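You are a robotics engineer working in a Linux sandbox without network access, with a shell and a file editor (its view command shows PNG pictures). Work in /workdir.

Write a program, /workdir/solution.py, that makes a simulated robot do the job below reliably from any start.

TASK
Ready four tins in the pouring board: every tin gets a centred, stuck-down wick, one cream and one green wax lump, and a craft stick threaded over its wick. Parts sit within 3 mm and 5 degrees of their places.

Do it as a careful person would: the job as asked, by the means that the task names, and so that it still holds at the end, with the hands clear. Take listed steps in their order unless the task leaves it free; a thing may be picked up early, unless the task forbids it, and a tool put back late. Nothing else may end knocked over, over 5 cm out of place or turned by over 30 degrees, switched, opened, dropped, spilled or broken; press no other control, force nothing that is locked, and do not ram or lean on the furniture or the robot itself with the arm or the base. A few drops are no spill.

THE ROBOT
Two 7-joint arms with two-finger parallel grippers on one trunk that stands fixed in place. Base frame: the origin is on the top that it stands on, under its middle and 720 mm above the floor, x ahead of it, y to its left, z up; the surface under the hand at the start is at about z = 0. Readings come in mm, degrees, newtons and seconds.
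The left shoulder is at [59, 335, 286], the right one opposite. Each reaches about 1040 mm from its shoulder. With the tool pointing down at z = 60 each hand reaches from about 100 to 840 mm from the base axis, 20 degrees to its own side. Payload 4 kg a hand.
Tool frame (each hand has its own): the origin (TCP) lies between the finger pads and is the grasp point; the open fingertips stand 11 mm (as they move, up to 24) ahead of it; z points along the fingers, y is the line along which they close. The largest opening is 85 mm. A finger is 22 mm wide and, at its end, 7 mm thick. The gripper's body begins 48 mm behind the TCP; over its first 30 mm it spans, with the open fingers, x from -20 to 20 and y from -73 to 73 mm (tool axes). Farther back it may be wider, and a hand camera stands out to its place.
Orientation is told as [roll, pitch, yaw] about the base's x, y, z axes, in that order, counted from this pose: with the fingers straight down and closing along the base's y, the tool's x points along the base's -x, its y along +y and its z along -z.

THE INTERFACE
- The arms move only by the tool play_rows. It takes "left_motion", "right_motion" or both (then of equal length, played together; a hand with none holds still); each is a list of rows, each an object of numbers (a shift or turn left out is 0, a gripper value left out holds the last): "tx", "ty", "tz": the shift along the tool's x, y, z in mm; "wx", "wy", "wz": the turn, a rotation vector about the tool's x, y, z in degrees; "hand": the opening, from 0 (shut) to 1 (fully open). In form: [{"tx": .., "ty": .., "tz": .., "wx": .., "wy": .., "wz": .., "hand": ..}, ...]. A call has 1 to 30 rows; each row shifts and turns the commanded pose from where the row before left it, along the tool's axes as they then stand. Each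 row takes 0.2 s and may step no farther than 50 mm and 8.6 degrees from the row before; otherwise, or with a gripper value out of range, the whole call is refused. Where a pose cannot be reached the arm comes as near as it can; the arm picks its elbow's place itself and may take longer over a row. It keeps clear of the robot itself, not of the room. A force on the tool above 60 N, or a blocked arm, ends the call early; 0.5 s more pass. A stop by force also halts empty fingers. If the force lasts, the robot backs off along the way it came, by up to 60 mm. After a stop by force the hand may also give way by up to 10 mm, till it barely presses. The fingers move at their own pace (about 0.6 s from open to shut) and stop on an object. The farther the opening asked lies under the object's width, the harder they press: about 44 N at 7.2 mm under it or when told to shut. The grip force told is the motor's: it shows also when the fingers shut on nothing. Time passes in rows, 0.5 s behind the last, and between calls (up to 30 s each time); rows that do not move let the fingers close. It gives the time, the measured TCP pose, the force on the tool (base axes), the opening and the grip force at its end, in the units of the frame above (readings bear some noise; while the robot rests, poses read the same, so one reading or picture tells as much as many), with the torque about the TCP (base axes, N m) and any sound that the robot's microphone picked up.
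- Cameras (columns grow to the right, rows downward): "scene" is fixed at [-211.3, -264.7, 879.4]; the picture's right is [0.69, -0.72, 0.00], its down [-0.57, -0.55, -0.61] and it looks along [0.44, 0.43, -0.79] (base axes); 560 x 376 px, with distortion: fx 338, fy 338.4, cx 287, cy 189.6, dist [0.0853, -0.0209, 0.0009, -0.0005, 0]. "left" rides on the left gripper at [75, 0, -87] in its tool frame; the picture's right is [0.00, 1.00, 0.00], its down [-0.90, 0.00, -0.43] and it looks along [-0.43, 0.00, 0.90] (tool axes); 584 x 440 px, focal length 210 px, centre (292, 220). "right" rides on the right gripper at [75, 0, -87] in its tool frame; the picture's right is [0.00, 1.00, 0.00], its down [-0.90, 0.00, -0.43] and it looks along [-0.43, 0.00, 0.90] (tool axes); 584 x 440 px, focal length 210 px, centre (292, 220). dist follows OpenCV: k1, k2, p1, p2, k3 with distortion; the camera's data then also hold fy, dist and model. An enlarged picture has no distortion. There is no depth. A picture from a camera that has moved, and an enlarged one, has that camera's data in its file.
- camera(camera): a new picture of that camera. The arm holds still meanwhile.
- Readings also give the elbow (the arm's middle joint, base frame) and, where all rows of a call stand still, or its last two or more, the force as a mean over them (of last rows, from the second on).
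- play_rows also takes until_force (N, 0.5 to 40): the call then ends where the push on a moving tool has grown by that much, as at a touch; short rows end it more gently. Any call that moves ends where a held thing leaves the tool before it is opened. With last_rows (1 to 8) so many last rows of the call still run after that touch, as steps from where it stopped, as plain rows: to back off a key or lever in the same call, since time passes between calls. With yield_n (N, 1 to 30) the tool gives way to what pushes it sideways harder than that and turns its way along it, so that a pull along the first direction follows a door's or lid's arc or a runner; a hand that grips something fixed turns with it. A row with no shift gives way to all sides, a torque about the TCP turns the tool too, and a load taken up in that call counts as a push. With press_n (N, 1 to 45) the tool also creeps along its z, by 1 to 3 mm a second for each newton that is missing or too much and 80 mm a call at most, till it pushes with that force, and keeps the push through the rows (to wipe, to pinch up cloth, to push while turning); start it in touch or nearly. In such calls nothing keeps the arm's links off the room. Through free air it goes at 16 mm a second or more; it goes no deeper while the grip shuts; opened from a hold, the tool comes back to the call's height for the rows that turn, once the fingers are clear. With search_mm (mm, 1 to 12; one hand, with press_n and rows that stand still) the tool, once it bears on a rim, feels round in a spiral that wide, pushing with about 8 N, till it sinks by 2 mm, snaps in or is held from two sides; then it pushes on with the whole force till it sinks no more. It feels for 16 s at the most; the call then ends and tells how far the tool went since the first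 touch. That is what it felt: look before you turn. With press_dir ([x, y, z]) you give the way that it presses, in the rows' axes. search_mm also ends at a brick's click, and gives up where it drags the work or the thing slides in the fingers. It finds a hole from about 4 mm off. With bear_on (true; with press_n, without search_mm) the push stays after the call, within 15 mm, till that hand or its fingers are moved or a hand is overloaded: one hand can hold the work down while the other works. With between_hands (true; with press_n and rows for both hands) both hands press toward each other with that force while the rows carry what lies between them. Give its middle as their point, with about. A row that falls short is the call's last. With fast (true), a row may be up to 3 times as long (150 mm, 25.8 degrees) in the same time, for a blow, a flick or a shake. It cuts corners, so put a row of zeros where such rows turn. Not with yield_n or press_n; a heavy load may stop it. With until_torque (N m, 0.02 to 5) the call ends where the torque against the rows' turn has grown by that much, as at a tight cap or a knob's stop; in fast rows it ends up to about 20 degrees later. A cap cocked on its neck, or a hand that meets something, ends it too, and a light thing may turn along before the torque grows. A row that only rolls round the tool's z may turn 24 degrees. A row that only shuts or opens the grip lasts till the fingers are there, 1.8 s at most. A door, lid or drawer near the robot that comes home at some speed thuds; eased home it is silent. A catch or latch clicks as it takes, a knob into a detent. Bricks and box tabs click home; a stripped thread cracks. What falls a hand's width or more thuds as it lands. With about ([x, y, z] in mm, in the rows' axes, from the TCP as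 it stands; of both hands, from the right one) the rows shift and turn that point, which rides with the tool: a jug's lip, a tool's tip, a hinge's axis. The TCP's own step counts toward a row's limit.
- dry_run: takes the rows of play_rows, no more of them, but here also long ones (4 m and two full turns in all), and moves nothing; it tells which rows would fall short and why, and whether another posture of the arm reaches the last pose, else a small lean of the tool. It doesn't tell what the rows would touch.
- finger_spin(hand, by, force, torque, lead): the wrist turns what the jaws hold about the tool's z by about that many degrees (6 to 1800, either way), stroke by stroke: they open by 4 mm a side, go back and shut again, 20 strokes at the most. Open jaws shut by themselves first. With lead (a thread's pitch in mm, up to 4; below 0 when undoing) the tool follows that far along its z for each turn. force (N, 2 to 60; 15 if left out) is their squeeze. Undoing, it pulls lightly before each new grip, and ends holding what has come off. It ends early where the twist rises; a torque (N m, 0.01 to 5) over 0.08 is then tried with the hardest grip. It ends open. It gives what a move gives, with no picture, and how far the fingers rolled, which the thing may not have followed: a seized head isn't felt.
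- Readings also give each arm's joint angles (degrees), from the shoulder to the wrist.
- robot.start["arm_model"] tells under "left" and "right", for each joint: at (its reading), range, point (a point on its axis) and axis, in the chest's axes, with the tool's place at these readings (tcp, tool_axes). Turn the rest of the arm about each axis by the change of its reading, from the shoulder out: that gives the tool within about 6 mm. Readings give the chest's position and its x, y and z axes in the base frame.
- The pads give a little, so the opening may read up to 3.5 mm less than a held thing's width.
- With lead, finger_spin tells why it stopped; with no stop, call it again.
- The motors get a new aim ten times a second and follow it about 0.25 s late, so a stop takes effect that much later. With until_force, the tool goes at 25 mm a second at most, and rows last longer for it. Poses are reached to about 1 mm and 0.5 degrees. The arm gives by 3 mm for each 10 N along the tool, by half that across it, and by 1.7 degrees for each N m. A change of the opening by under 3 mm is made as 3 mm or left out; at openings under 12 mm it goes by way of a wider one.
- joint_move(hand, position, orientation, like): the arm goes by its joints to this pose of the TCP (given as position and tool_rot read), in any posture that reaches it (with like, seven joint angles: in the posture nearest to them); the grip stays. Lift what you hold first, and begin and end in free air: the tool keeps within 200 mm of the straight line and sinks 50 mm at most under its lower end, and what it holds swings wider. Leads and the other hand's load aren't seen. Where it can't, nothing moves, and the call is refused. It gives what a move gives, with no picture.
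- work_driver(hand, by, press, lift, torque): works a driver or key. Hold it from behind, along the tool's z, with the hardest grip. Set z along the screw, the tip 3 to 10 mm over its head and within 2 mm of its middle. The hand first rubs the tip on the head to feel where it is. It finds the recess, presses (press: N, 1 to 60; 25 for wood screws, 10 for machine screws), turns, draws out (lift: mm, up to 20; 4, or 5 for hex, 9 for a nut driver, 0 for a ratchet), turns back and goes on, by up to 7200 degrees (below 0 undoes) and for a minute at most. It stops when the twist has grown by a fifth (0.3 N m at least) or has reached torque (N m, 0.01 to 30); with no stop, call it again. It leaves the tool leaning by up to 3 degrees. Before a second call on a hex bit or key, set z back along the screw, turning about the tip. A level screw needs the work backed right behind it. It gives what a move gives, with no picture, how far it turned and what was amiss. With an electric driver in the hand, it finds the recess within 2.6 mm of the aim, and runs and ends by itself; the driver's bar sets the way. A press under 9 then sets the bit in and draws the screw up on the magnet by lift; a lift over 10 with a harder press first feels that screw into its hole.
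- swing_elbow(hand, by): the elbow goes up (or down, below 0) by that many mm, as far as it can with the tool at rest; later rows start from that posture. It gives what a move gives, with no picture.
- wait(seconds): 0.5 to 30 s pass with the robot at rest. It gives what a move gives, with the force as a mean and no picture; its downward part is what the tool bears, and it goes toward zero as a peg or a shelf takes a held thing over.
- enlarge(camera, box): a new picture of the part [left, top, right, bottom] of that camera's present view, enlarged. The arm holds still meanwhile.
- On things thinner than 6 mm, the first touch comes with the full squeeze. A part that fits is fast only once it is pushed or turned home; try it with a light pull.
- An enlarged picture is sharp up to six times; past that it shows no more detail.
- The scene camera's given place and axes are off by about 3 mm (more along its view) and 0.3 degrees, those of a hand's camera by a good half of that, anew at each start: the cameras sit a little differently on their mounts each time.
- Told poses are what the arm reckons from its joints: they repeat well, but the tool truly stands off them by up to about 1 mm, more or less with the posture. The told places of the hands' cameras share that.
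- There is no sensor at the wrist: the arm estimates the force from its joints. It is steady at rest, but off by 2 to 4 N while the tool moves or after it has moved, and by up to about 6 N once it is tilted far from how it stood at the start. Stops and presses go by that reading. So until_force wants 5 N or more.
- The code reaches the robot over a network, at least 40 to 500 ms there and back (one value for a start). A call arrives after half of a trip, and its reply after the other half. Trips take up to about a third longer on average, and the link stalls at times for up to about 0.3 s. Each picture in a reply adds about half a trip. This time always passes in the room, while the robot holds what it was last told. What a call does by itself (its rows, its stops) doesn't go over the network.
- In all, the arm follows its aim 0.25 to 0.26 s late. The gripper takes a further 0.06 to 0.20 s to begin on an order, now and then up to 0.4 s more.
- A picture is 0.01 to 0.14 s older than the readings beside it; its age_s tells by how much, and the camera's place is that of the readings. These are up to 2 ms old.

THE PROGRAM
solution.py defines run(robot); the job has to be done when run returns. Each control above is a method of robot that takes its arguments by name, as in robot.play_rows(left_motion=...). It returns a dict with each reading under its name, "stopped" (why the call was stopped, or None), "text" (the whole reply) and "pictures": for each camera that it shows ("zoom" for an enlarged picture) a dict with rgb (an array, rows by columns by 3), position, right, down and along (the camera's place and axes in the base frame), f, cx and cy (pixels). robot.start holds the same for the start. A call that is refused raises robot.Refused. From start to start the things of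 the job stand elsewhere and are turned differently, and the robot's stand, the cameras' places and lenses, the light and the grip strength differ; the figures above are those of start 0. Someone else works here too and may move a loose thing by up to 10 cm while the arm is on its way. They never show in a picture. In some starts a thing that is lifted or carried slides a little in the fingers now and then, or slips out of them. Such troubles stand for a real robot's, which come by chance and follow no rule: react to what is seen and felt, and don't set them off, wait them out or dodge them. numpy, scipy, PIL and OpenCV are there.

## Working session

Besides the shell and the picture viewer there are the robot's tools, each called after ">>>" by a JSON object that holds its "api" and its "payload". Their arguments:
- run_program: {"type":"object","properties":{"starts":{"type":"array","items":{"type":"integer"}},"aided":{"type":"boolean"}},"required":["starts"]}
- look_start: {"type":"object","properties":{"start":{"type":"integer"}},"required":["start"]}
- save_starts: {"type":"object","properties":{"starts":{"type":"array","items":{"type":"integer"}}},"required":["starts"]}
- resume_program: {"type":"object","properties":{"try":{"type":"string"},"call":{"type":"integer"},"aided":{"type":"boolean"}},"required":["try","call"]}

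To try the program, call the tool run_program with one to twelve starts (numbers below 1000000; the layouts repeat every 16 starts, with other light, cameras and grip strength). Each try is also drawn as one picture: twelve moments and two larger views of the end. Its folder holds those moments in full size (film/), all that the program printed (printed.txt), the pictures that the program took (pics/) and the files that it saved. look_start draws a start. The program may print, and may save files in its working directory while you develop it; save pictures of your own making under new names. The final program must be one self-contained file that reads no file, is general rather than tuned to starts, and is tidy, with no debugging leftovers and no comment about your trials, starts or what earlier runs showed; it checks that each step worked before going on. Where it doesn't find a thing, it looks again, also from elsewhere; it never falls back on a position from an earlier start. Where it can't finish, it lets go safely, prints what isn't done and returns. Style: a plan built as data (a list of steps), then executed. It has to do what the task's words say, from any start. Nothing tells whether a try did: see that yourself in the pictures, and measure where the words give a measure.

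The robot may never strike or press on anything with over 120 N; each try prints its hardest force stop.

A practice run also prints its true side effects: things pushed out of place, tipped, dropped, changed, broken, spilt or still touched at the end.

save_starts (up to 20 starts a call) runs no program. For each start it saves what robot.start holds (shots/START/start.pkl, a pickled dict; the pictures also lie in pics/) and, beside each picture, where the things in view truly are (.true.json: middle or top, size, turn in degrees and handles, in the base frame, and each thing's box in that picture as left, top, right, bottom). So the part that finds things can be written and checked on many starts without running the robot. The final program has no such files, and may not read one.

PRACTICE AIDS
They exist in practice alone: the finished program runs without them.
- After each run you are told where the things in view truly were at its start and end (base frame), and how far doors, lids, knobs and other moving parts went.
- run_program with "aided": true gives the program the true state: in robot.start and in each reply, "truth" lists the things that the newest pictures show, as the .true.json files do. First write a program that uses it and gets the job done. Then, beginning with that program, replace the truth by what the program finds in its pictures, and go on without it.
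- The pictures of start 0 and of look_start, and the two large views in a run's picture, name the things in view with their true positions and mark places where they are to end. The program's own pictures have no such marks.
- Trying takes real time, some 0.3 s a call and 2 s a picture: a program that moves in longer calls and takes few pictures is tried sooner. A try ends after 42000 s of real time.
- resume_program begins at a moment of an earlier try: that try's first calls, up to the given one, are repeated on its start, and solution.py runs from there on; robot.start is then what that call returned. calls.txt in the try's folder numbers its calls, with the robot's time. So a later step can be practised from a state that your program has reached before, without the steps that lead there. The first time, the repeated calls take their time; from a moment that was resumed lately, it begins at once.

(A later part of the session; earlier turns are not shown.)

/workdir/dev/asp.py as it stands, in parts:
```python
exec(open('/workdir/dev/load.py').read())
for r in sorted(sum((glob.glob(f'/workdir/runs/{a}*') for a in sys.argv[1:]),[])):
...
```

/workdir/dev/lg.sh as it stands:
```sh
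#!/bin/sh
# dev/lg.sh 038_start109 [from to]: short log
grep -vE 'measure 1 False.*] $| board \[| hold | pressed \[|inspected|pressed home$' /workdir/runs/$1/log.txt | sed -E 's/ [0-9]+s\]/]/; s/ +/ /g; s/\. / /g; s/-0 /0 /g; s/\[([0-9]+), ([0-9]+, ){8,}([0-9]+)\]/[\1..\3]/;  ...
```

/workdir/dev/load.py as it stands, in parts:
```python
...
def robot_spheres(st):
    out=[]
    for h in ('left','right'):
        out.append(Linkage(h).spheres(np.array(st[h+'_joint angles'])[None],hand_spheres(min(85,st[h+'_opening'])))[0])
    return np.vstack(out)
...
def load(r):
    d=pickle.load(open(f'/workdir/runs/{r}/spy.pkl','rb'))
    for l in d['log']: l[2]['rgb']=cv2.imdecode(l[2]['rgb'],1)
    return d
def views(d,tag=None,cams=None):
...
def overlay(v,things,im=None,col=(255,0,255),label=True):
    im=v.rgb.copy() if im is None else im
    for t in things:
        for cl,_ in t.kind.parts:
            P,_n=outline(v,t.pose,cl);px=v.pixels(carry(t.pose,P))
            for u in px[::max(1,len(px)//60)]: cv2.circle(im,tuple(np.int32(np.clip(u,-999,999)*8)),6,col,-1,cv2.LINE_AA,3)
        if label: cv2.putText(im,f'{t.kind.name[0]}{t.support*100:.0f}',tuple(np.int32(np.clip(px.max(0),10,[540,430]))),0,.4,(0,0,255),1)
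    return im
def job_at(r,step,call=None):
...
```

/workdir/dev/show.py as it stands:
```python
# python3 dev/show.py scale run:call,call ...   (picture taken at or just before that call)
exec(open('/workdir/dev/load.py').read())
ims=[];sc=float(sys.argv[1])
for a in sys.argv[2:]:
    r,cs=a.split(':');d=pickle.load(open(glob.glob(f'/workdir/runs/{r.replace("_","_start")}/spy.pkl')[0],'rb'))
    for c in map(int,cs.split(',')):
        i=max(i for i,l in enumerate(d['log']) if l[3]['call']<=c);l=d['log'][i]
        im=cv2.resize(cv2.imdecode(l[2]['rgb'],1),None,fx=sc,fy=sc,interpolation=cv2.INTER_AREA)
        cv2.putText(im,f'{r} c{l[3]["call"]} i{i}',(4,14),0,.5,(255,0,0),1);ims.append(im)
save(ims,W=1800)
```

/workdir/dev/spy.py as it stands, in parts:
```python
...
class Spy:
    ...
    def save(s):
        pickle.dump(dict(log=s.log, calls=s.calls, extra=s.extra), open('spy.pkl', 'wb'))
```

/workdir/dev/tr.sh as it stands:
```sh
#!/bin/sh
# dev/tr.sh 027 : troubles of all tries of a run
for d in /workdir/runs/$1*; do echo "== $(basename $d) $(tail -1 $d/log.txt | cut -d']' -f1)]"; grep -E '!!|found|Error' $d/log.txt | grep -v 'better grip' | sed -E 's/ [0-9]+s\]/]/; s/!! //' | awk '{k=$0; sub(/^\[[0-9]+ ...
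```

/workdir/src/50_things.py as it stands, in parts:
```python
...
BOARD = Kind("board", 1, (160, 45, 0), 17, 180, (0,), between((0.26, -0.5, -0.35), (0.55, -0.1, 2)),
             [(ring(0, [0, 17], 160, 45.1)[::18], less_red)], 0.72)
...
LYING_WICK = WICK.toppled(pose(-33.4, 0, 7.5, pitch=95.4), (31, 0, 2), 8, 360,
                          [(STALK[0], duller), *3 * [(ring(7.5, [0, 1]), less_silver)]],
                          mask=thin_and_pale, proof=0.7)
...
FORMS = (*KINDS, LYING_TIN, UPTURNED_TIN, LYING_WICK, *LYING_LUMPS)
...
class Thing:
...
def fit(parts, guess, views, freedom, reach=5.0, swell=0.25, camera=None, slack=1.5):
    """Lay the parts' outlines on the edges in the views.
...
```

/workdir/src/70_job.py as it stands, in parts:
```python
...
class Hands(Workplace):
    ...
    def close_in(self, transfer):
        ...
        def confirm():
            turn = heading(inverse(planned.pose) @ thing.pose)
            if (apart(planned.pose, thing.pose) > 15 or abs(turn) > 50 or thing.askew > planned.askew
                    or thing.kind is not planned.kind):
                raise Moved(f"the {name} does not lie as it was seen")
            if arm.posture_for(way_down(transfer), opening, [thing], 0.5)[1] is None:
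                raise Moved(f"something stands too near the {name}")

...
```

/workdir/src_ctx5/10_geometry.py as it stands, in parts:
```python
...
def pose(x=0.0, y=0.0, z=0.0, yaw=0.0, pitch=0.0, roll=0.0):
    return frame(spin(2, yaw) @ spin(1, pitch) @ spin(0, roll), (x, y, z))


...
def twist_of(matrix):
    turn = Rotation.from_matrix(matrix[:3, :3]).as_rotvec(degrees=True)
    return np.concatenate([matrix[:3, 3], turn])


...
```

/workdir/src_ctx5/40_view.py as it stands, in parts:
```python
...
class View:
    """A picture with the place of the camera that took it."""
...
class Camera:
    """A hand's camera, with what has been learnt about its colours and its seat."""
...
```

>>> {"api": "run_program", "payload": {"starts": [128,129,131,132,134,135], "aided": true}}

```text
start 128: the program ran to its end; ended at 1311 s after 722 calls; force stops 0; side effects: none; picture: runs/043_start128/film.png
truly, at the start (base frame, mm): pouring board middle [521.0, 112.0, 9.0], turned -15.0 degrees; small gold tin middle [133.0, 421.0, 20.0], turned -128.0 degrees; sticky-footed wick middle [101.0, -23.0, 37.0], turned 15.0 degrees; soy wax lump middle [375.0, 516.0, 15.0], turned -88.0 degrees; green wax lump middle [336.0, 650.0, 9.0], turned 132.0 degrees; drilled craft stick middle [431.0, -57.0, 15.0], turned -60.0 degrees; small gold tin middle [166.0, 244.0, 20.0], turned 22.0 degrees; sticky-footed wick middle [113.0, -68.0, 37.0], turned 15.0 degrees; soy wax lump middle [434.0, 355.0, 9.0], turned -87.0 degrees; green wax lump middle [167.0, 588.0, 9.0], turned 108.0 degrees; drilled craft stick middle [455.0, -99.0, 15.0], turned -60.0 degrees; small gold tin middle [287.0, 152.0, 20.0], turned -23.0 degrees; sticky-footed wick middle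 [125.0, -112.0, 37.0], turned 15.0 degrees; soy wax lump middle [479.0, 350.0, 9.0], turned -80.0 degrees; green wax lump middle [126.0, 499.0, 9.0], turned -131.0 degrees; drilled craft stick middle [479.0, -140.0, 15.0], turned -60.0 degrees
truly, at the end (base frame, mm): pouring board middle [520.0, 111.0, 9.0], turned -15.0 degrees; small gold tin middle [483.0, 122.0, 28.0], turned -128.0 degrees; sticky-footed wick middle [410.0, 142.0, 45.0], turned -6.0 degrees; soy wax lump middle [499.0, 117.0, 19.0], turned 164.0 degrees; drilled craft stick middle [630.0, 82.0, 49.0], turned -16.0 degrees; small gold tin middle [410.0, 142.0, 28.0], turned -27.0 degrees; soy wax lump middle [573.0, 96.0, 20.0], turned -16.0 degrees; green wax lump middle [541.0, 106.0, 20.0], turned 164.0 degrees; drilled craft stick middle [557.0, 102.0, 49.0], turned -15.0 degrees; small gold tin middle [556.0, 101.0, 28.0], turned -83.0 degrees; sticky-footed wick middle [556.0, 101.0, 45.0], turned -72.0 degrees; drilled craft stick middle [483.0, 121.0, 49.0], turned -16.0 degrees; small gold tin middle [630.0, 81.0, 28.0], turned -112.0 degrees; sticky-footed wick middle [483.0, 122.0, 44.0], turned -87.0 degrees; soy wax lump middle [401.0, 300.0, 9.0], turned -150.0 degrees; green wax lump middle [466.0, 126.0, 19.0], turned 75.0 degrees

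start 129: the program ran to its end; ended at 1887 s after 921 calls; force stops 0; side effects: none; picture: runs/043_start129/film.png
truly, at the start (base frame, mm): pouring board middle [393.0, 220.0, 9.0], turned -30.0 degrees; small gold tin middle [798.0, 403.0, 20.0], turned -14.0 degrees; sticky-footed wick middle [205.0, 208.0, 37.0], turned -72.0 degrees; soy wax lump middle [423.0, 455.0, 9.0], turned -88.0 degrees; green wax lump middle [600.0, 423.0, 9.0], turned -163.0 degrees; drilled craft stick middle [324.0, 70.0, 15.0], turned -129.0 degrees; small gold tin middle [612.0, 534.0, 20.0], turned -9.0 degrees; sticky-footed wick middle [161.0, 193.0, 37.0], turned -72.0 degrees; soy wax lump middle [587.0, 687.0, 9.0], turned -123.0 degrees; green wax lump middle [713.0, 527.0, 15.0], turned 174.0 degrees; drilled craft stick middle [294.0, 32.0, 15.0], turned -129.0 degrees; small gold tin middle [616.0, 307.0, 20.0], turned -87.0 degrees; sticky-footed wick middle [118.0, 179.0, 37.0], turned -72.0 degrees; soy wax lump middle [493.0, 536.0, 9.0], turned -170.0 degrees; green wax lump middle [766.0, 514.0, 15.0], turned -26.0 degrees; drilled craft stick middle [263.0, -5.0, 15.0], turned -129.0 degrees
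truly, at the end (base frame, mm): pouring board middle [393.0, 220.0, 9.0], turned -30.0 degrees; small gold tin middle [664.0, 403.0, 29.0], turned -128.0 degrees; soy wax lump middle [507.0, 155.0, 20.0], turned -30.0 degrees; green wax lump middle [478.0, 172.0, 20.0], turned -30.0 degrees; drilled craft stick middle [425.0, 200.0, 49.0], turned -30.0 degrees; small gold tin middle [426.0, 202.0, 28.0], turned -68.0 degrees; sticky-footed wick middle [228.0, 198.0, 37.0], turned -62.0 degrees; soy wax lump middle [587.0, 687.0, 9.0], turned -123.0 degrees; green wax lump middle [411.0, 210.0, 19.0], turned -119.0 degrees; drilled craft stick middle [493.0, 163.0, 49.0], turned -29.0 degrees; small gold tin middle [360.0, 239.0, 28.0], turned -146.0 degrees; sticky-footed wick middle [426.0, 200.0, 45.0], turned -117.0 degrees; soy wax lump middle [441.0, 193.0, 19.0], turned 151.0 degrees; green wax lump middle [346.0, 247.0, 20.0], turned 60.0 degrees; drilled craft stick middle [360.0, 239.0, 49.0], turned -30.0 degrees; small gold tin middle [492.0, 164.0, 28.0], turned -78.0 degrees

start 131: the program ran to its end; ended at 1314 s after 747 calls; force stops 0; side effects: none; picture: runs/043_start131/film.png
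truly, at the start (base frame, mm): pouring board middle [254.0, 109.0, 9.0], turned 174.0 degrees; small gold tin middle [30.0, 541.0, 20.0], turned -79.0 degrees; sticky-footed wick middle [139.0, 0.0, 37.0], turned 14.0 degrees; soy wax lump middle [466.0, 509.0, 9.0], turned 116.0 degrees; green wax lump middle [434.0, 345.0, 9.0], turned -66.0 degrees; drilled craft stick middle [372.0, -20.0, 15.0], turned -115.0 degrees; small gold tin middle [371.0, 277.0, 20.0], turned -82.0 degrees; sticky-footed wick middle [151.0, -45.0, 37.0], turned 14.0 degrees; green wax lump middle [286.0, 296.0, 9.0], turned -4.0 degrees; drilled craft stick middle [352.0, -63.0, 15.0], turned -115.0 degrees; small gold tin middle [376.0, 419.0, 20.0], turned -18.0 degrees; sticky-footed wick middle [162.0, -89.0, 37.0], turned 14.0 degrees; soy wax lump middle [474.0, 277.0, 9.0], turned -70.0 degrees; drilled craft stick middle [332.0, -107.0, 15.0], turned -115.0 degrees; small gold tin middle [400.0, 712.0, 20.0], turned -26.0 degrees; sticky-footed wick middle [173.0, -134.0, 37.0], turned 14.0 degrees
truly, at the end (base frame, mm): pouring board middle [253.0, 109.0, 9.0], turned 174.0 degrees; small gold tin middle [140.0, 121.0, 28.0], turned -180.0 degrees; sticky-footed wick middle [365.0, 95.0, 45.0], turned 23.0 degrees; soy wax lump middle [157.0, 119.0, 19.0], turned -95.0 degrees; green wax lump middle [274.0, 106.0, 20.0], turned -7.0 degrees; drilled craft stick middle [365.0, 95.0, 49.0], turned 174.0 degrees; small gold tin middle [366.0, 95.0, 28.0], turned -134.0 degrees; sticky-footed wick middle [140.0, 120.0, 44.0], turned -3.0 degrees; soy wax lump middle [232.0, 111.0, 20.0], turned 173.0 degrees; drilled craft stick middle [290.0, 105.0, 49.0], turned 173.0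 degrees; small gold tin middle [291.0, 104.0, 28.0], turned -70.0 degrees; sticky-footed wick middle [290.0, 105.0, 45.0], turned 26.0 degrees; soy wax lump middle [383.0, 94.0, 20.0], turned -7.0 degrees; green wax lump middle [123.0, 123.0, 19.0], turned -97.0 degrees; drilled craft stick middle [140.0, 121.0, 49.0], turned 174.0 degrees; small gold tin middle [215.0, 113.0, 28.0], turned -63.0 degrees

start 132: the program ran to its end; ended at 1209 s after 701 calls; force stops 0; side effects: none; picture: runs/043_start132/film.png
truly, at the start (base frame, mm): pouring board middle [268.0, 118.0, 9.0], turned 30.0 degrees; small gold tin middle [127.0, 478.0, 20.0], turned 42.0 degrees; sticky-footed wick middle [240.0, -114.0, 37.0], turned 5.0 degrees; soy wax lump middle [501.0, 192.0, 9.0], turned 107.0 degrees; green wax lump middle [303.0, 642.0, 9.0], turned -104.0 degrees; drilled craft stick middle [469.0, -144.0, 15.0], turned -119.0 degrees; small gold tin middle [461.0, 376.0, 20.0], turned 91.0 degrees; sticky-footed wick middle [244.0, -159.0, 37.0], turned 5.0 degrees; soy wax lump middle [154.0, 672.0, 9.0], turned -15.0 degrees; green wax lump middle [458.0, 446.0, 9.0], turned -68.0 degrees; drilled craft stick middle [445.0, -186.0, 15.0], turned -119.0 degrees; small gold tin middle [271.0, 369.0, 20.0], turned 113.0 degrees; sticky-footed wick middle [247.0, -205.0, 37.0], turned 5.0 degrees; soy wax lump middle [376.0, 551.0, 15.0], turned -92.0 degrees; green wax lump middle [450.0, 311.0, 9.0], turned 58.0 degrees; drilled craft stick middle [422.0, -228.0, 15.0], turned -119.0 degrees
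truly, at the end (base frame, mm): pouring board middle [268.0, 118.0, 9.0], turned 29.0 degrees; small gold tin middle [301.0, 137.0, 28.0], turned 56.0 degrees; sticky-footed wick middle [168.0, 62.0, 44.0], turned -43.0 degrees; soy wax lump middle [154.0, 53.0, 19.0], turned -151.0 degrees; green wax lump middle [249.0, 108.0, 20.0], turned 119.0 degrees; drilled craft stick middle [368.0, 173.0, 49.0], turned 29.0 degrees; small gold tin middle [168.0, 62.0, 28.0], turned 18.0 degrees; sticky-footed wick middle [368.0, 173.0, 45.0], turned 62.0 degrees; soy wax lump middle [353.0, 165.0, 20.0], turned 119.0 degrees; green wax lump middle [383.0, 182.0, 20.0], turned 29.0 degrees; drilled craft stick middle [168.0, 62.0, 49.0], turned -151.0 degrees; small gold tin middle [367.0, 174.0, 28.0], turned 37.0 degrees; sticky-footed wick middle [235.0, 99.0, 45.0], turned 32.0 degrees; soy wax lump middle [286.0, 128.0, 19.0], turned 119.0 degrees; green wax lump middle [183.0, 70.0, 19.0], turned -151.0 degrees; drilled craft stick middle [235.0, 100.0, 49.0], turned -150.0 degrees

start 134: the program ran to its end; ended at 1518 s after 762 calls; force stops 0; side effects: none; picture: runs/043_start134/film.png
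truly, at the start (base frame, mm): pouring board middle [270.0, 11.0, 9.0], turned -79.0 degrees; small gold tin middle [351.0, 556.0, 20.0], turned -33.0 degrees; sticky-footed wick middle [170.0, -231.0, 37.0], turned 29.0 degrees; soy wax lump middle [160.0, 120.0, 9.0], turned 53.0 degrees; green wax lump middle [168.0, 382.0, 9.0], turned 41.0 degrees; drilled craft stick middle [357.0, -262.0, 15.0], turned -53.0 degrees; small gold tin middle [543.0, -42.0, 20.0], turned -69.0 degrees; sticky-footed wick middle [193.0, -271.0, 37.0], turned 29.0 degrees; soy wax lump middle [441.0, -7.0, 9.0], turned -113.0 degrees; green wax lump middle [249.0, 298.0, 9.0], turned -172.0 degrees; drilled craft stick middle [386.0, -301.0, 15.0], turned -53.0 degrees; small gold tin middle [375.0, 284.0, 20.0], turned 117.0 degrees; sticky-footed wick middle [215.0, -312.0, 37.0], turned 29.0 degrees; soy wax lump middle [488.0, 370.0, 9.0], turned 19.0 degrees; green wax lump middle [286.0, 356.0, 15.0], turned 175.0 degrees; drilled craft stick middle [415.0, -339.0, 15.0], turned -53.0 degrees
truly, at the end (base frame, mm): pouring board middle [270.0, 11.0, 9.0], turned -79.0 degrees; small gold tin middle [263.0, 48.0, 28.0], turned -112.0 degrees; sticky-footed wick middle [292.0, -102.0, 44.0], turned 35.0 degrees; soy wax lump middle [267.0, 31.0, 19.0], turned -169.0 degrees; green wax lump middle [260.0, 65.0, 19.0], turned 101.0 degrees; drilled craft stick middle [293.0, -102.0, 49.0], turned -79.0 degrees; small gold tin middle [293.0, -101.0, 28.0], turned -117.0 degrees; sticky-footed wick middle [278.0, -26.0, 44.0], turned 18.0 degrees; soy wax lump middle [296.0, -118.0, 19.0], turned -79.0 degrees; green wax lump middle [289.0, -85.0, 19.0], turned -169.0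 degrees; drilled craft stick middle [264.0, 48.0, 49.0], turned 101.0 degrees; small gold tin middle [249.0, 123.0, 28.0], turned 83.0 degrees; sticky-footed wick middle [259.0, -255.0, 4.0], turned 137.0 degrees; soy wax lump middle [282.0, -43.0, 19.0], turned -78.0 degrees; green wax lump middle [275.0, -10.0, 19.0], turned -168.0 degrees; drilled craft stick middle [278.0, -26.0, 49.0], turned -79.0 degrees

start 135: the program ran to its end; ended at 2671 s after 1158 calls; force stops 1, the hardest at 60 N; side effects: none; picture: runs/043_start135/film.png
truly, at the start (base frame, mm): pouring board middle [514.0, 52.0, 9.0], turned -37.0 degrees; small gold tin middle [400.0, 418.0, 20.0], turned 170.0 degrees; sticky-footed wick middle [204.0, 274.0, 37.0], turned -59.0 degrees; soy wax lump middle [464.0, 347.0, 9.0], turned 37.0 degrees; green wax lump middle [699.0, 423.0, 9.0], turned -132.0 degrees; drilled craft stick middle [280.0, 136.0, 15.0], turned -140.0 degrees; small gold tin middle [657.0, 239.0, 20.0], turned -72.0 degrees; sticky-footed wick middle [164.0, 250.0, 37.0], turned -59.0 degrees; soy wax lump middle [687.0, 488.0, 9.0], turned 38.0 degrees; green wax lump middle [643.0, 433.0, 9.0], turned -175.0 degrees; drilled craft stick middle [243.0, 105.0, 15.0], turned -140.0 degrees; small gold tin middle [535.0, 363.0, 20.0], turned -139.0 degrees; sticky-footed wick middle [125.0, 226.0, 37.0], turned -59.0 degrees; soy wax lump middle [510.0, 479.0, 9.0], turned -49.0 degrees; green wax lump middle [529.0, 172.0, 9.0], turned -151.0 degrees; drilled craft stick middle [206.0, 74.0, 15.0], turned -140.0 degrees
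truly, at the end (base frame, mm): pouring board middle [514.0, 53.0, 9.0], turned -38.0 degrees; small gold tin middle [544.0, 30.0, 28.0], turned 73.0 degrees; sticky-footed wick middle [603.0, -18.0, 45.0], turned -164.0 degrees; soy wax lump middle [557.0, 19.0, 20.0], turned 52.0 degrees; green wax lump middle [470.0, 86.0, 19.0], turned -128.0 degrees; drilled craft stick middle [603.0, -18.0, 49.0], turned 142.0 degrees; small gold tin middle [423.0, 122.0, 28.0], turned -5.0 degrees; sticky-footed wick middle [544.0, 29.0, 45.0], turned -160.0 degrees; soy wax lump middle [437.0, 112.0, 19.0], turned 142.0 degrees; green wax lump middle [530.0, 40.0, 20.0], turned -38.0 degrees; drilled craft stick middle [544.0, 29.0, 49.0], turned 142.0 degrees; small gold tin middle [604.0, -17.0, 28.0], turned -162.0 degrees; sticky-footed wick middle [424.0, 123.0, 44.0], turned 76.0 degrees; soy wax lump middle [497.0, 65.0, 19.0], turned -128.0 degrees; drilled craft stick middle [424.0, 124.0, 49.0], turned 143.0 degrees; small gold tin middle [484.0, 76.0, 28.0], turned 110.0 degrees
```

```bash
cd /workdir && dev/tr.sh 043 | sed -E 's/ (is not where it was seen)/ NW/; s/ does not lie as it was seen/ NL/; s/found \[.*\]/found/' | cut -c1-150 | head -150; grep -c FAILED runs/043*/log.txt
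```

```text
== 043_start128 [719 1311s]
[46]   found
[140] tin 2, pressed home: the tin jammed
[167] tin 3, set in: injected
[207]   found
[298] tin 3, wick: it slipped out of the fingers
[339] tin 4, wick: injected
[342]   found
[446] tin 3, cream lump: injected
[472]   found
[476] tin 4, cream lump: the cream lump NL
[508] tin 4, cream lump: the way to the recess is not clear
[514] tin 4, cream lump: no arm reaches that recess
[558] tin 2, green lump: injected
[562] tin 2, green lump: the green lump NL
== 043_start129 [903 1886s]
[41]   found
[93] tin 2, set in: the tin NL
[132] tin 3, set in: the tin NW
[179] tin 4, set in: injected
[183]   found
[183] tin 4, set in: no tin can be reached
[244]   found
[244] tin 4, set in: no tin can be reached
[306]   found
[306] tin 4, set in: no tin can be reached
[369]   found
[369] tin 4, set in: no tin can be reached
[429]   found
[429] tin 4, set in: no tin can be reached
[491]   found
[491] tin 4, set in: no tin can be reached
[553]   found
[553] tin 4, set in: no tin can be reached
[590] tin 2, wick: injected
[734] tin 2, green lump: something stands too near the green lump
[836] tin 1, stick: injected
== 043_start131 [747 1314s]
[39]   found
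[164] tin 4, set in: injected
[169]   found
[216] tin 1, wick: injected
[342] tin 2, cream lump: injected
[369] tin 3, cream lump: the cream lump NL
[563] tin 4, green lump: injected
[566]   found
[672] tin 3, stick: injected
[703] tin 4, stick: the stick NL
== 043_start132 [701 1209s]
[39]   found
[97] tin 2, set in: injected
[234] tin 2, wick: injected
[282]   found
[391] tin 4, cream lump: injected
[394]   found
[398] tin 4, cream lump: the cream lump NL
[478] tin 2, green lump: injected
[607] tin 1, stick: injected
[677]   found
== 043_start134 [762 1518s]
[81]   found
[173] tin 3, set in: injected
[210]   found
[319] tin 3, wick: injected
[353] tin 4, wick: the fingers missed the wick
[358] tin 4, wick: the wick NW
[469]   found
[469] tin 4, wick: no wick was found
[555] tin 1, green lump: injected
[594] tin 2, green lump: the green lump NL
[715] tin 2, stick: injected
== 043_start135 [1145 2671s]
[43]   found
[62] tin 1, set in: the tin NL
[158] tin 3, pressed home: the left arm was stopped: stopped in row 10 (left hand): the force on the tool passed its limit at 60 N (the readings are f
[177]   found
[191] tin 4, set in: injected
[195]   found
[286] tin 3, wick: injected
[327]   found
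[331] tin 4, wick: the wick NL
[347] tin 4, wick: the wick NW
[405]   found
[409] tin 4, wick: the wick NL
[415] tin 4, wick: the wick NW
[476]   found
[480] tin 4, wick: the wick NL
[486] tin 4, wick: the wick NW
[550]   found
[554] tin 4, wick: the wick NL
[560] tin 4, wick: the wick NW
[595]   found
[599] tin 4, wick: the wick NW
[676]   found
[680] tin 4, wick: the wick NL
[812] tin 4, cream lump: injected
[815]   found
[934] tin 4, green lump: injected
[937]   found
[1048] tin 3, stick: injected
[1082] tin 4, stick: the fingers missed the stick
[1099] tin 4, stick: the stick NL [1103]
runs/043_start128/log.txt:4
runs/043_start129/log.txt:7
runs/043_start131/log.txt:0
runs/043_start132/log.txt:0
runs/043_start134/log.txt:5
runs/043_start135/log.txt:0
```

```bash
cd /workdir && ls runs | tail -3; echo 128; dev/lg.sh 043_start128 468 516 | cut -c1-150; echo 129; dev/lg.sh 043_start129 176 186 | cut -c1-150; echo 134; dev/lg.sh 043_start134 315 470 | cut -c1-150; echo 135; dev/lg.sh 043_start135 284 420 | cut -c1-150; dev/lg.sh 043_start135 590 720 | cut -c1-150
```

```text
043_start132
043_start134
043_start135
128
[469] 16 tin 4, cream lump
[472] found [1..0]
[476] !! the cream lump does not lie as it was seen
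[483] measure 2 True 9 [73, 110] [457.4 254.8 0 0 0 103.2] [100 100 102] 
[488] took left cost 372 grip 250 open 15.9 inhand [-9 0 6.3 -0.3 89.9 0 ]
[492] let go [399.8 300.6 -0.2 0.4 -0.1 120.1]
[494] !! the cream lump was set down for a better grip
[503] measure 2 True 4 [86, 110] [399.7 300.8 0 0 0 119.9] [100 100 49] 
[508] took left cost 166 grip 0.0 open 15.9 inhand [ 0.3 0 -0.3 0 -0.1 0 ]
[508] !! the way to the recess is not clear
[512] let go [400.1 300.4 0 0 0 119.9]
[514] !! no arm reaches that recess
[514] FAILED tin 4, cream lump
[514] 17 tin 1, green lump
129
[177] took left cost 409 grip 105.0 open 58.3 inhand [ 0.1 0 0.2 0.1 0.1 0.2]
[179] DROP tin [548.9 341.1 143.4] 207
[179] !! injected
[183] found [1..0]
[183] !! no tin can be reached
134
[317] took left cost 208 grip 0.0 open 2.4 inhand [ 0.5 0 0.2 0 -0.2 -0.2]
[319] DROP wick [ 224.4 -240.4 177.8] 28
[319] !! injected
[327] measure 2 True 2 [8, 95] [ 237.3 -351.9 4 0 0 0 ] [97 96 61] 
[332] took left cost 280 grip 0.0 open 2.4 inhand [0 0 0 0.2 0.1 0.2]
[339] let go [ 0.5 0.4 -9.7 -0.3 0.2 164.9]
[342] 12 tin 4, wick
[349] measure 2 True 7 [51, 53] [ 256 -256.5 22.5 0 0 27.3] [65 57 50] 
[353] !! the fingers missed the wick
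[358] measure 1 False 7 [69, 70] [ 263.2 -252.3 11.4 0 0 -152.6] [57 57 8] TRUE
[358] !! the wick is not where it was seen
[469] found [1..0]
[469] !! no wick was found
[469] FAILED tin 4, wick
[469] 13 tin 1, cream lump
135
[284] took left cost 486 grip 210.0 open 2.3 inhand [ 0.5 0 -0.1 0 -0.1 0 ]
[286] DROP wick [308.8 147.4 175.9] 149
[286] !! injected
[293] measure 2 True 2 [6, 95] [ 85.2 203.2 4 0 0 0 ] [90 96 46] 
[298] took left cost 477 grip 210.0 open 2.3 inhand [-0.3 0 0.1 -0.1 0.1 0 ]
[305] let go [ 1.1 0.8 -10.7 0.1 0.1 -75 ]
[309] 12 tin 4, wick
[316] measure 1 False 7 [64, 67] [ 318.3 202.8 -0.4 0 0 -138.7] [ 52 42 125] TRUE
[327] found [1..0]
[331] !! the wick does not lie as it was seen
[347] measure 1 False 7 [87, 91] [ 321.1 205.5 3.8 0 0 -143.8] [ 49 37 448] TRUE
[347] !! the wick is not where it was seen
[405] found [1..0]
[409] !! the wick does not lie as it was seen
[415] !! the wick is not where it was seen
[595] found [1..0]
[599] !! the wick is not where it was seen
[676] found [1..0]
[680] !! the wick does not lie as it was seen
[687] measure 2 True 7 [60, 65] [308.6 196.3 0 0 0 35.9] [71 68 80] 
[693] took left cost 526 grip 310 open 2.3 inhand [-33.1 -0.1 4.8 -0.4 95.5 -0.1]
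[697] let go [ 202.6 274 3.3 -0.1 -0.1 -134.9]
[699] !! the wick was set down for a better grip
[710] measure 2 True 2 [5, 101] [ 202.9 274.5 4 0 0 -134.9] [94 94 75] 
[715] took right cost 308 grip 0.0 open 2.3 inhand [0 0 -0.1 0.2 0 0 ]
```

```bash
cd /workdir && python3 dev/show.py 0.75 043_128:475,476,508 043_129:181,182 043_134:345,348,357,358 043_135:330,331,336,339,346,347,599
```

```text
(no output)
```

View /workdir/pics/m.png

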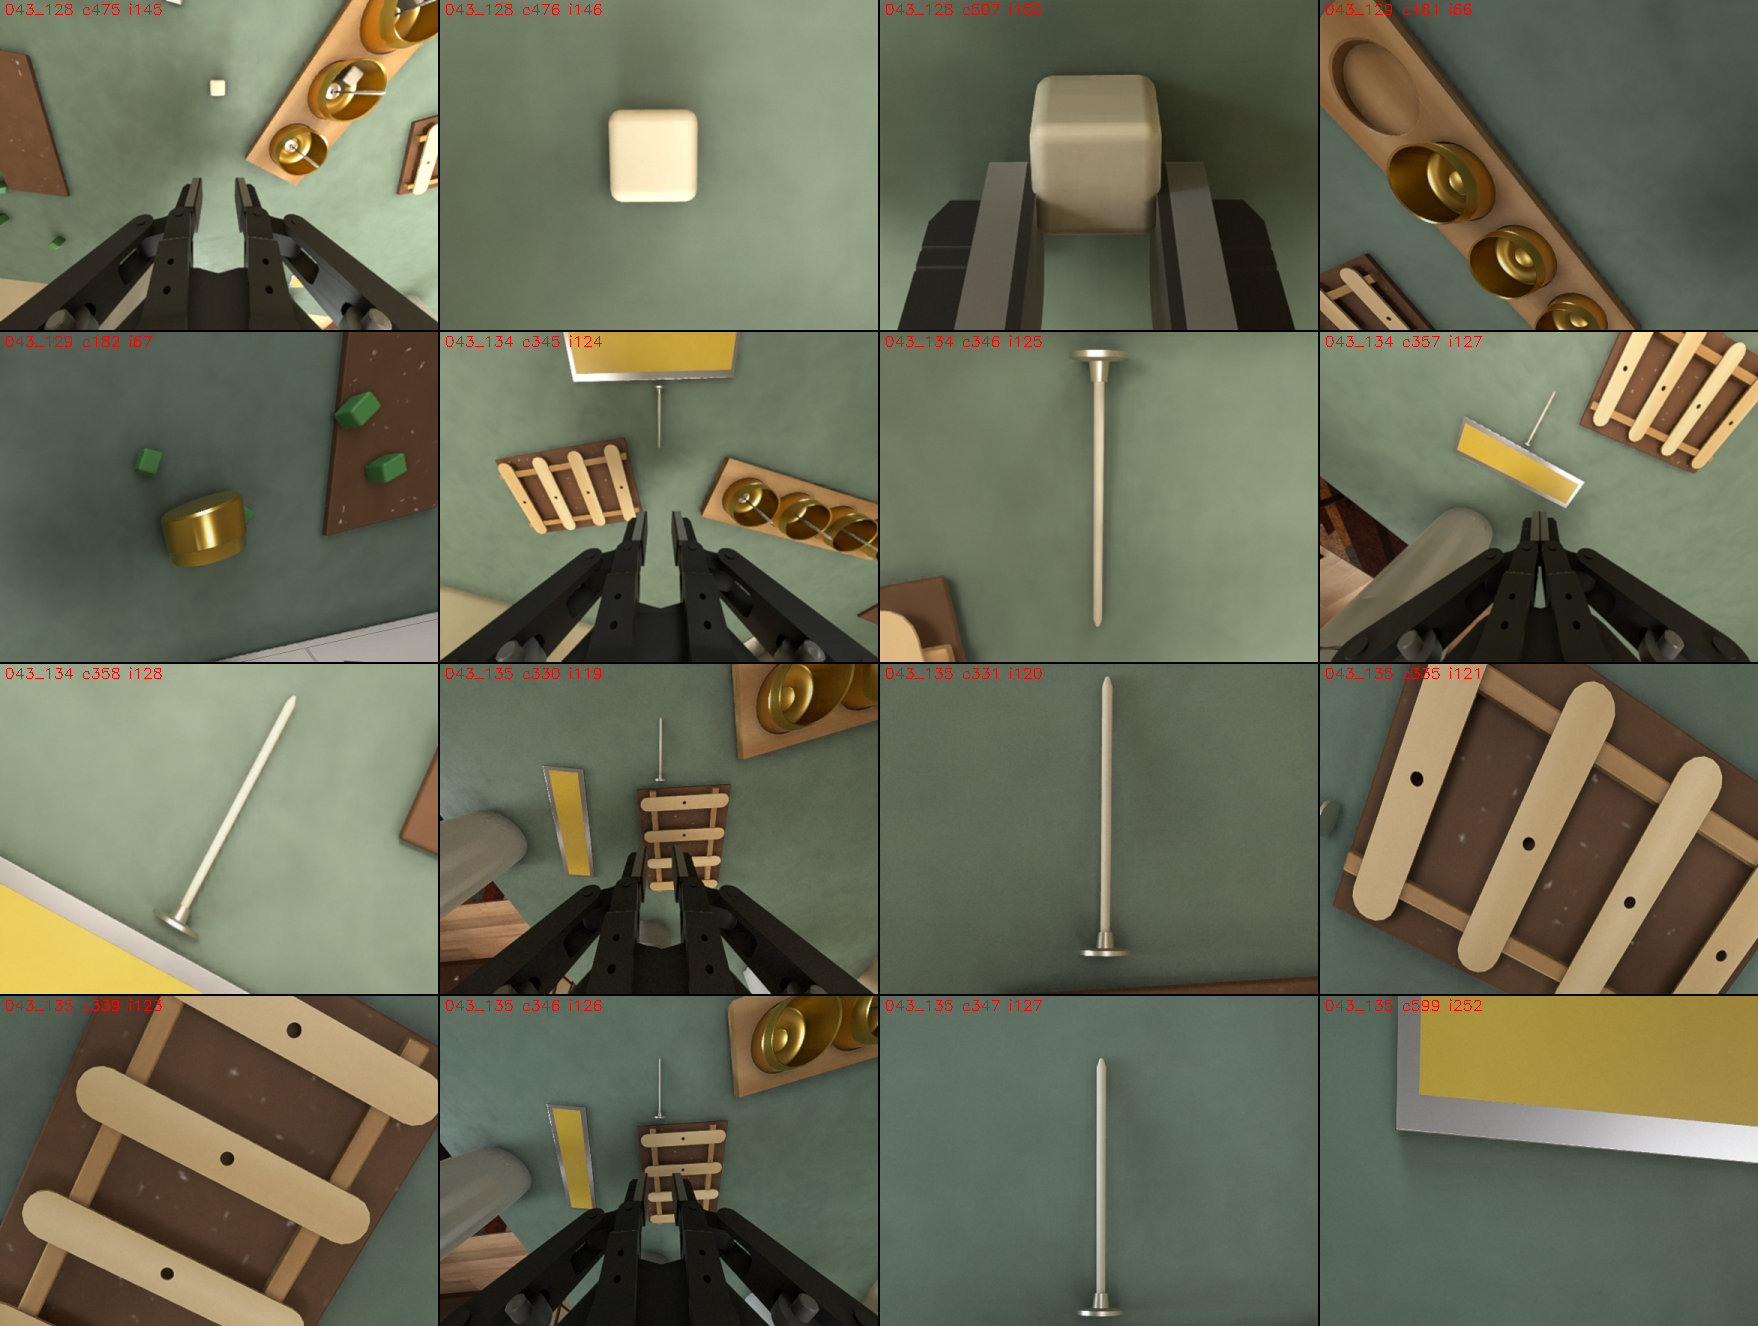

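```bash
cd /workdir && python3 - <<'E' 2>&1 | tail -40 | cut -c1-200
exec(open('dev/load.py').read())
j=job_at('043_start128',17)
for t in j.room.things:
    if t.slot is None: print((BOARD,*FORMS).index(t.kind)-1,t.kind.name,twist_of(t.pose))
d=load('043_start134');ims=[]
for r,idx in (('043_start134',(125,126,128)),('043_start135',(120,127))):
    d=load(r)
    for v in views(d,idx):
        T=[t for t in v.truth if 'wick' in t['name'] and t['centre'][2]<15 and 'footed' in t['name']];t=T[0];print(r,v.i,t['centre'],t['yaw'],t['tilt'],t['size'])
        best=None
        for yaw in range(0,360,10):
            at,s=fit(LYING_WICK.parts,pose(*t['centre'][:2],0,yaw),[v],(2,2,.1,0,0,8))
            if best is None or s>best.support: best=Thing(LYING_WICK,at,s)
        print(twist_of(best.pose),best.support,[fit([p],best.pose,[v],(0,)*6,1)[1] for p in LYING_WICK.parts[:2]])
        ims.append(overlay(v,[best]))
save(ims,W=1800)
E
```

```text
3 green lump [246.28 561.78   6.02   0.     0.    38.86]
3 green lump [166.84 584.73  -0.     0.     0.    12.73]
3 green lump [335.59 647.14   0.     0.     0.    37.51]
3 green lump [126.6  499.95  -0.     0.     0.    49.27]
-1 board [519.77 111.2    0.     0.     0.   164.42]
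1 stick [431.91 -59.65  14.03   0.     0.    29.77]
1 stick [ 503.88 -184.01   14.02    0.      0.     29.69]
1 stick [ 479.73 -142.31   14.05    0.      0.     29.81]
1 stick [ 455.79 -100.49   14.05    0.      0.     29.75]
5 tin [393.45 180.44  17.01   0.     0.   -17.11]
4 cream lump [400.14 300.36   0.     0.     0.   119.92]
043_start134 125 [259.0, -255.0, 4.0] 137.0 95 [15.0, 15.0, 67.0]
[ 253.14 -258.      0.01    0.      0.     27.33] 0.9208333333333333 [np.float64(0.9208333333333333), 0.0]
043_start134 126 [259.0, -255.0, 4.0] 137.0 95 [15.0, 15.0, 67.0]
[ 264.26 -251.56    0.     -0.     -0.   -152.8 ] 0.9666666666666667 [np.float64(0.9708333333333333), 0.0]
043_start134 128 [259.0, -255.0, 4.0] 137.0 95 [15.0, 15.0, 67.0]
[ 258.56 -254.64   -0.      0.      0.     27.37] 0.6554934823091247 [np.float64(0.9791666666666666), np.float64(0.3939393939393939)]
043_start135 120 [310.0, 196.0, 4.0] -49.0 95 [15.0, 15.0, 67.0]
[309.02 196.7    0.01   0.     0.    35.97] 0.7988826815642458 [np.float64(0.975), np.float64(0.6464646464646465)]
043_start135 127 [310.0, 196.0, 4.0] -49.0 95 [15.0, 15.0, 67.0]
[309.57 196.99   0.     0.     0.    36.23] 0.8065134099616859 [np.float64(0.9791666666666666), np.float64(0.6382978723404256)]
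```

View /workdir/pics/m.png

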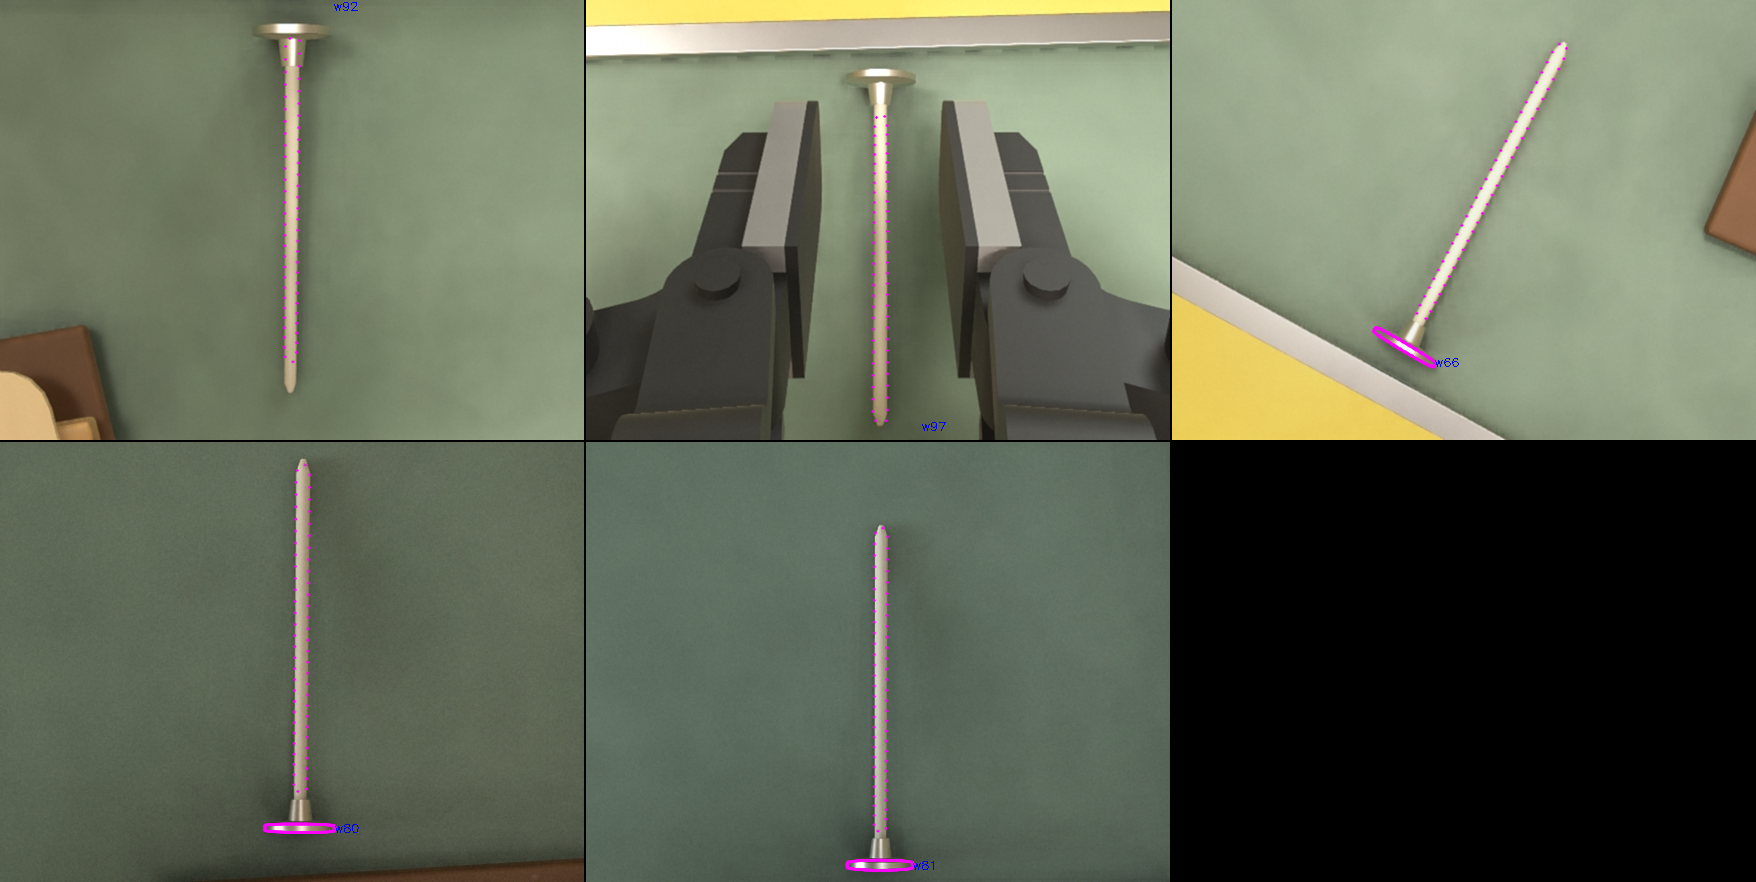

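```bash
cd /workdir && cat > dev/lw.py <<'E'
# collect close views of lying wicks with the true pose -> dev/lw.pkl
exec(open('/workdir/dev/load.py').read())
out=[]
for r in sorted(sum((glob.glob(f'/workdir/runs/{a}*') for a in sys.argv[1:]),[])):
    if not os.path.exists(r+'/spy.pkl'): continue
    d=pickle.load(open(r+'/spy.pkl','rb'));n=Counter()
    for i,(tag,c,p,st,tr) in enumerate(d['log']):
        for t in tr or []:
            if 'footed' in t['name'] and 88<t['tilt']<100 and t['centre'][2]<12:
                R=np.column_stack([p['right'],p['down'],p['along']]);q=(np.array(t['centre'])-p['position'])@R
                u=np.array([p['cx'],p['cy']])+p['f']*q[:2]/q[2];key=tuple(np.round(np.array(t['centre'])/8))
                if q[2]>0 and p['f']/q[2]>2.6 and (abs(u-[292,220])<70).all() and n[key]<3:
                    n[key]+=1;out.append((r[14:],i,p,st,c,d['extra'][c],t))
pickle.dump(out,open('/workdir/dev/lw.pkl','wb'));print(len(out),Counter(o[0] for o in out))
E
python3 dev/lw.py 037 038 039 043; cat > dev/lw2.py <<'E'
exec(open('/workdir/dev/load.py').read())
def items():
    for r,i,p,st,c,(tone,err),t in pickle.load(open('/workdir/dev/lw.pkl','rb')):
        cam=Camera(None);cam.table_tone,cam.mount_error=tone,err;p=dict(p,rgb=cv2.imdecode(p['rgb'],1));v=View(p,cam,robot_spheres(st));v.rgb=p['rgb'];yield r,i,v,t
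E
python3 - <<'E' 2>&1 | tail -50 | cut -c1-200
exec(open('dev/lw2.py').read())
def m1(t): return 4*np.hypot(t[...,0]-.17,.4*t[...,1])
def m2(t): return 4*np.hypot((t[...,0]-.17).clip(-1,0),(t[...,1]+.2).clip(-.8,0))
M=[less_silver,less_red,less_grey,less_cream,duller,m1,m2];ims=[];S=[]
for r,i,v,t in items():
    z=0 if t['centre'][2]<6 else 4
    c=[fit(LYING_WICK.parts[:1],pose(*t['centre'][:2],z,yaw),[v],(.01,2,.01,0,0,8)) for yaw in range(0,180,12)];at=max(c,key=lambda x:x[1])[0]
    f=LYING_WICK.parts[1][0]
    at=max((fit([(f,less_cream)],at@pose(yaw=y),[v],(1,1,.01,0,0,.01),2) for y in (0,180)),key=lambda x:x[1])[0]
    s=[int(100*fit([(f,m)],at,[v],(.5,.5,.01,0,0,.01),1.5)[1]) for m in M];S.append(s);print(r,i,z,s)
    ims.append(cv2.resize(overlay(v,[Thing(LYING_WICK,at)],label=False),None,fx=.5,fy=.5,interpolation=cv2.INTER_AREA))
print(np.mean(S,0));save(ims,W=1800)
E
```

```text
12 Counter({'043_start135': 4, '043_start134': 3, '037_start109': 2, '037_start104': 1, '037_start97': 1, '039_start104': 1})
037_start104 78 0 [59, 66, 56, 87, 73, 79, 77]
037_start109 47 0 [58, 69, 70, 95, 83, 81, 80]
037_start109 55 0 [43, 69, 60, 80, 62, 73, 75]
037_start97 60 4 [62, 0, 83, 82, 82, 52, 48]
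039_start104 95 0 [61, 73, 62, 97, 75, 83, 79]
043_start134 117 0 [18, 19, 31, 62, 60, 25, 27]
043_start134 125 0 [44, 49, 62, 65, 75, 60, 65]
043_start134 126 0 [22, 29, 54, 62, 30, 48, 56]
043_start135 110 0 [24, 31, 44, 74, 66, 40, 42]
043_start135 120 0 [64, 69, 60, 97, 85, 78, 82]
043_start135 127 0 [61, 72, 71, 87, 82, 81, 85]
043_start135 297 0 [13, 5, 18, 23, 13, 13, 15]
[44.08 45.92 55.92 75.92 65.5  59.42 60.92]
```

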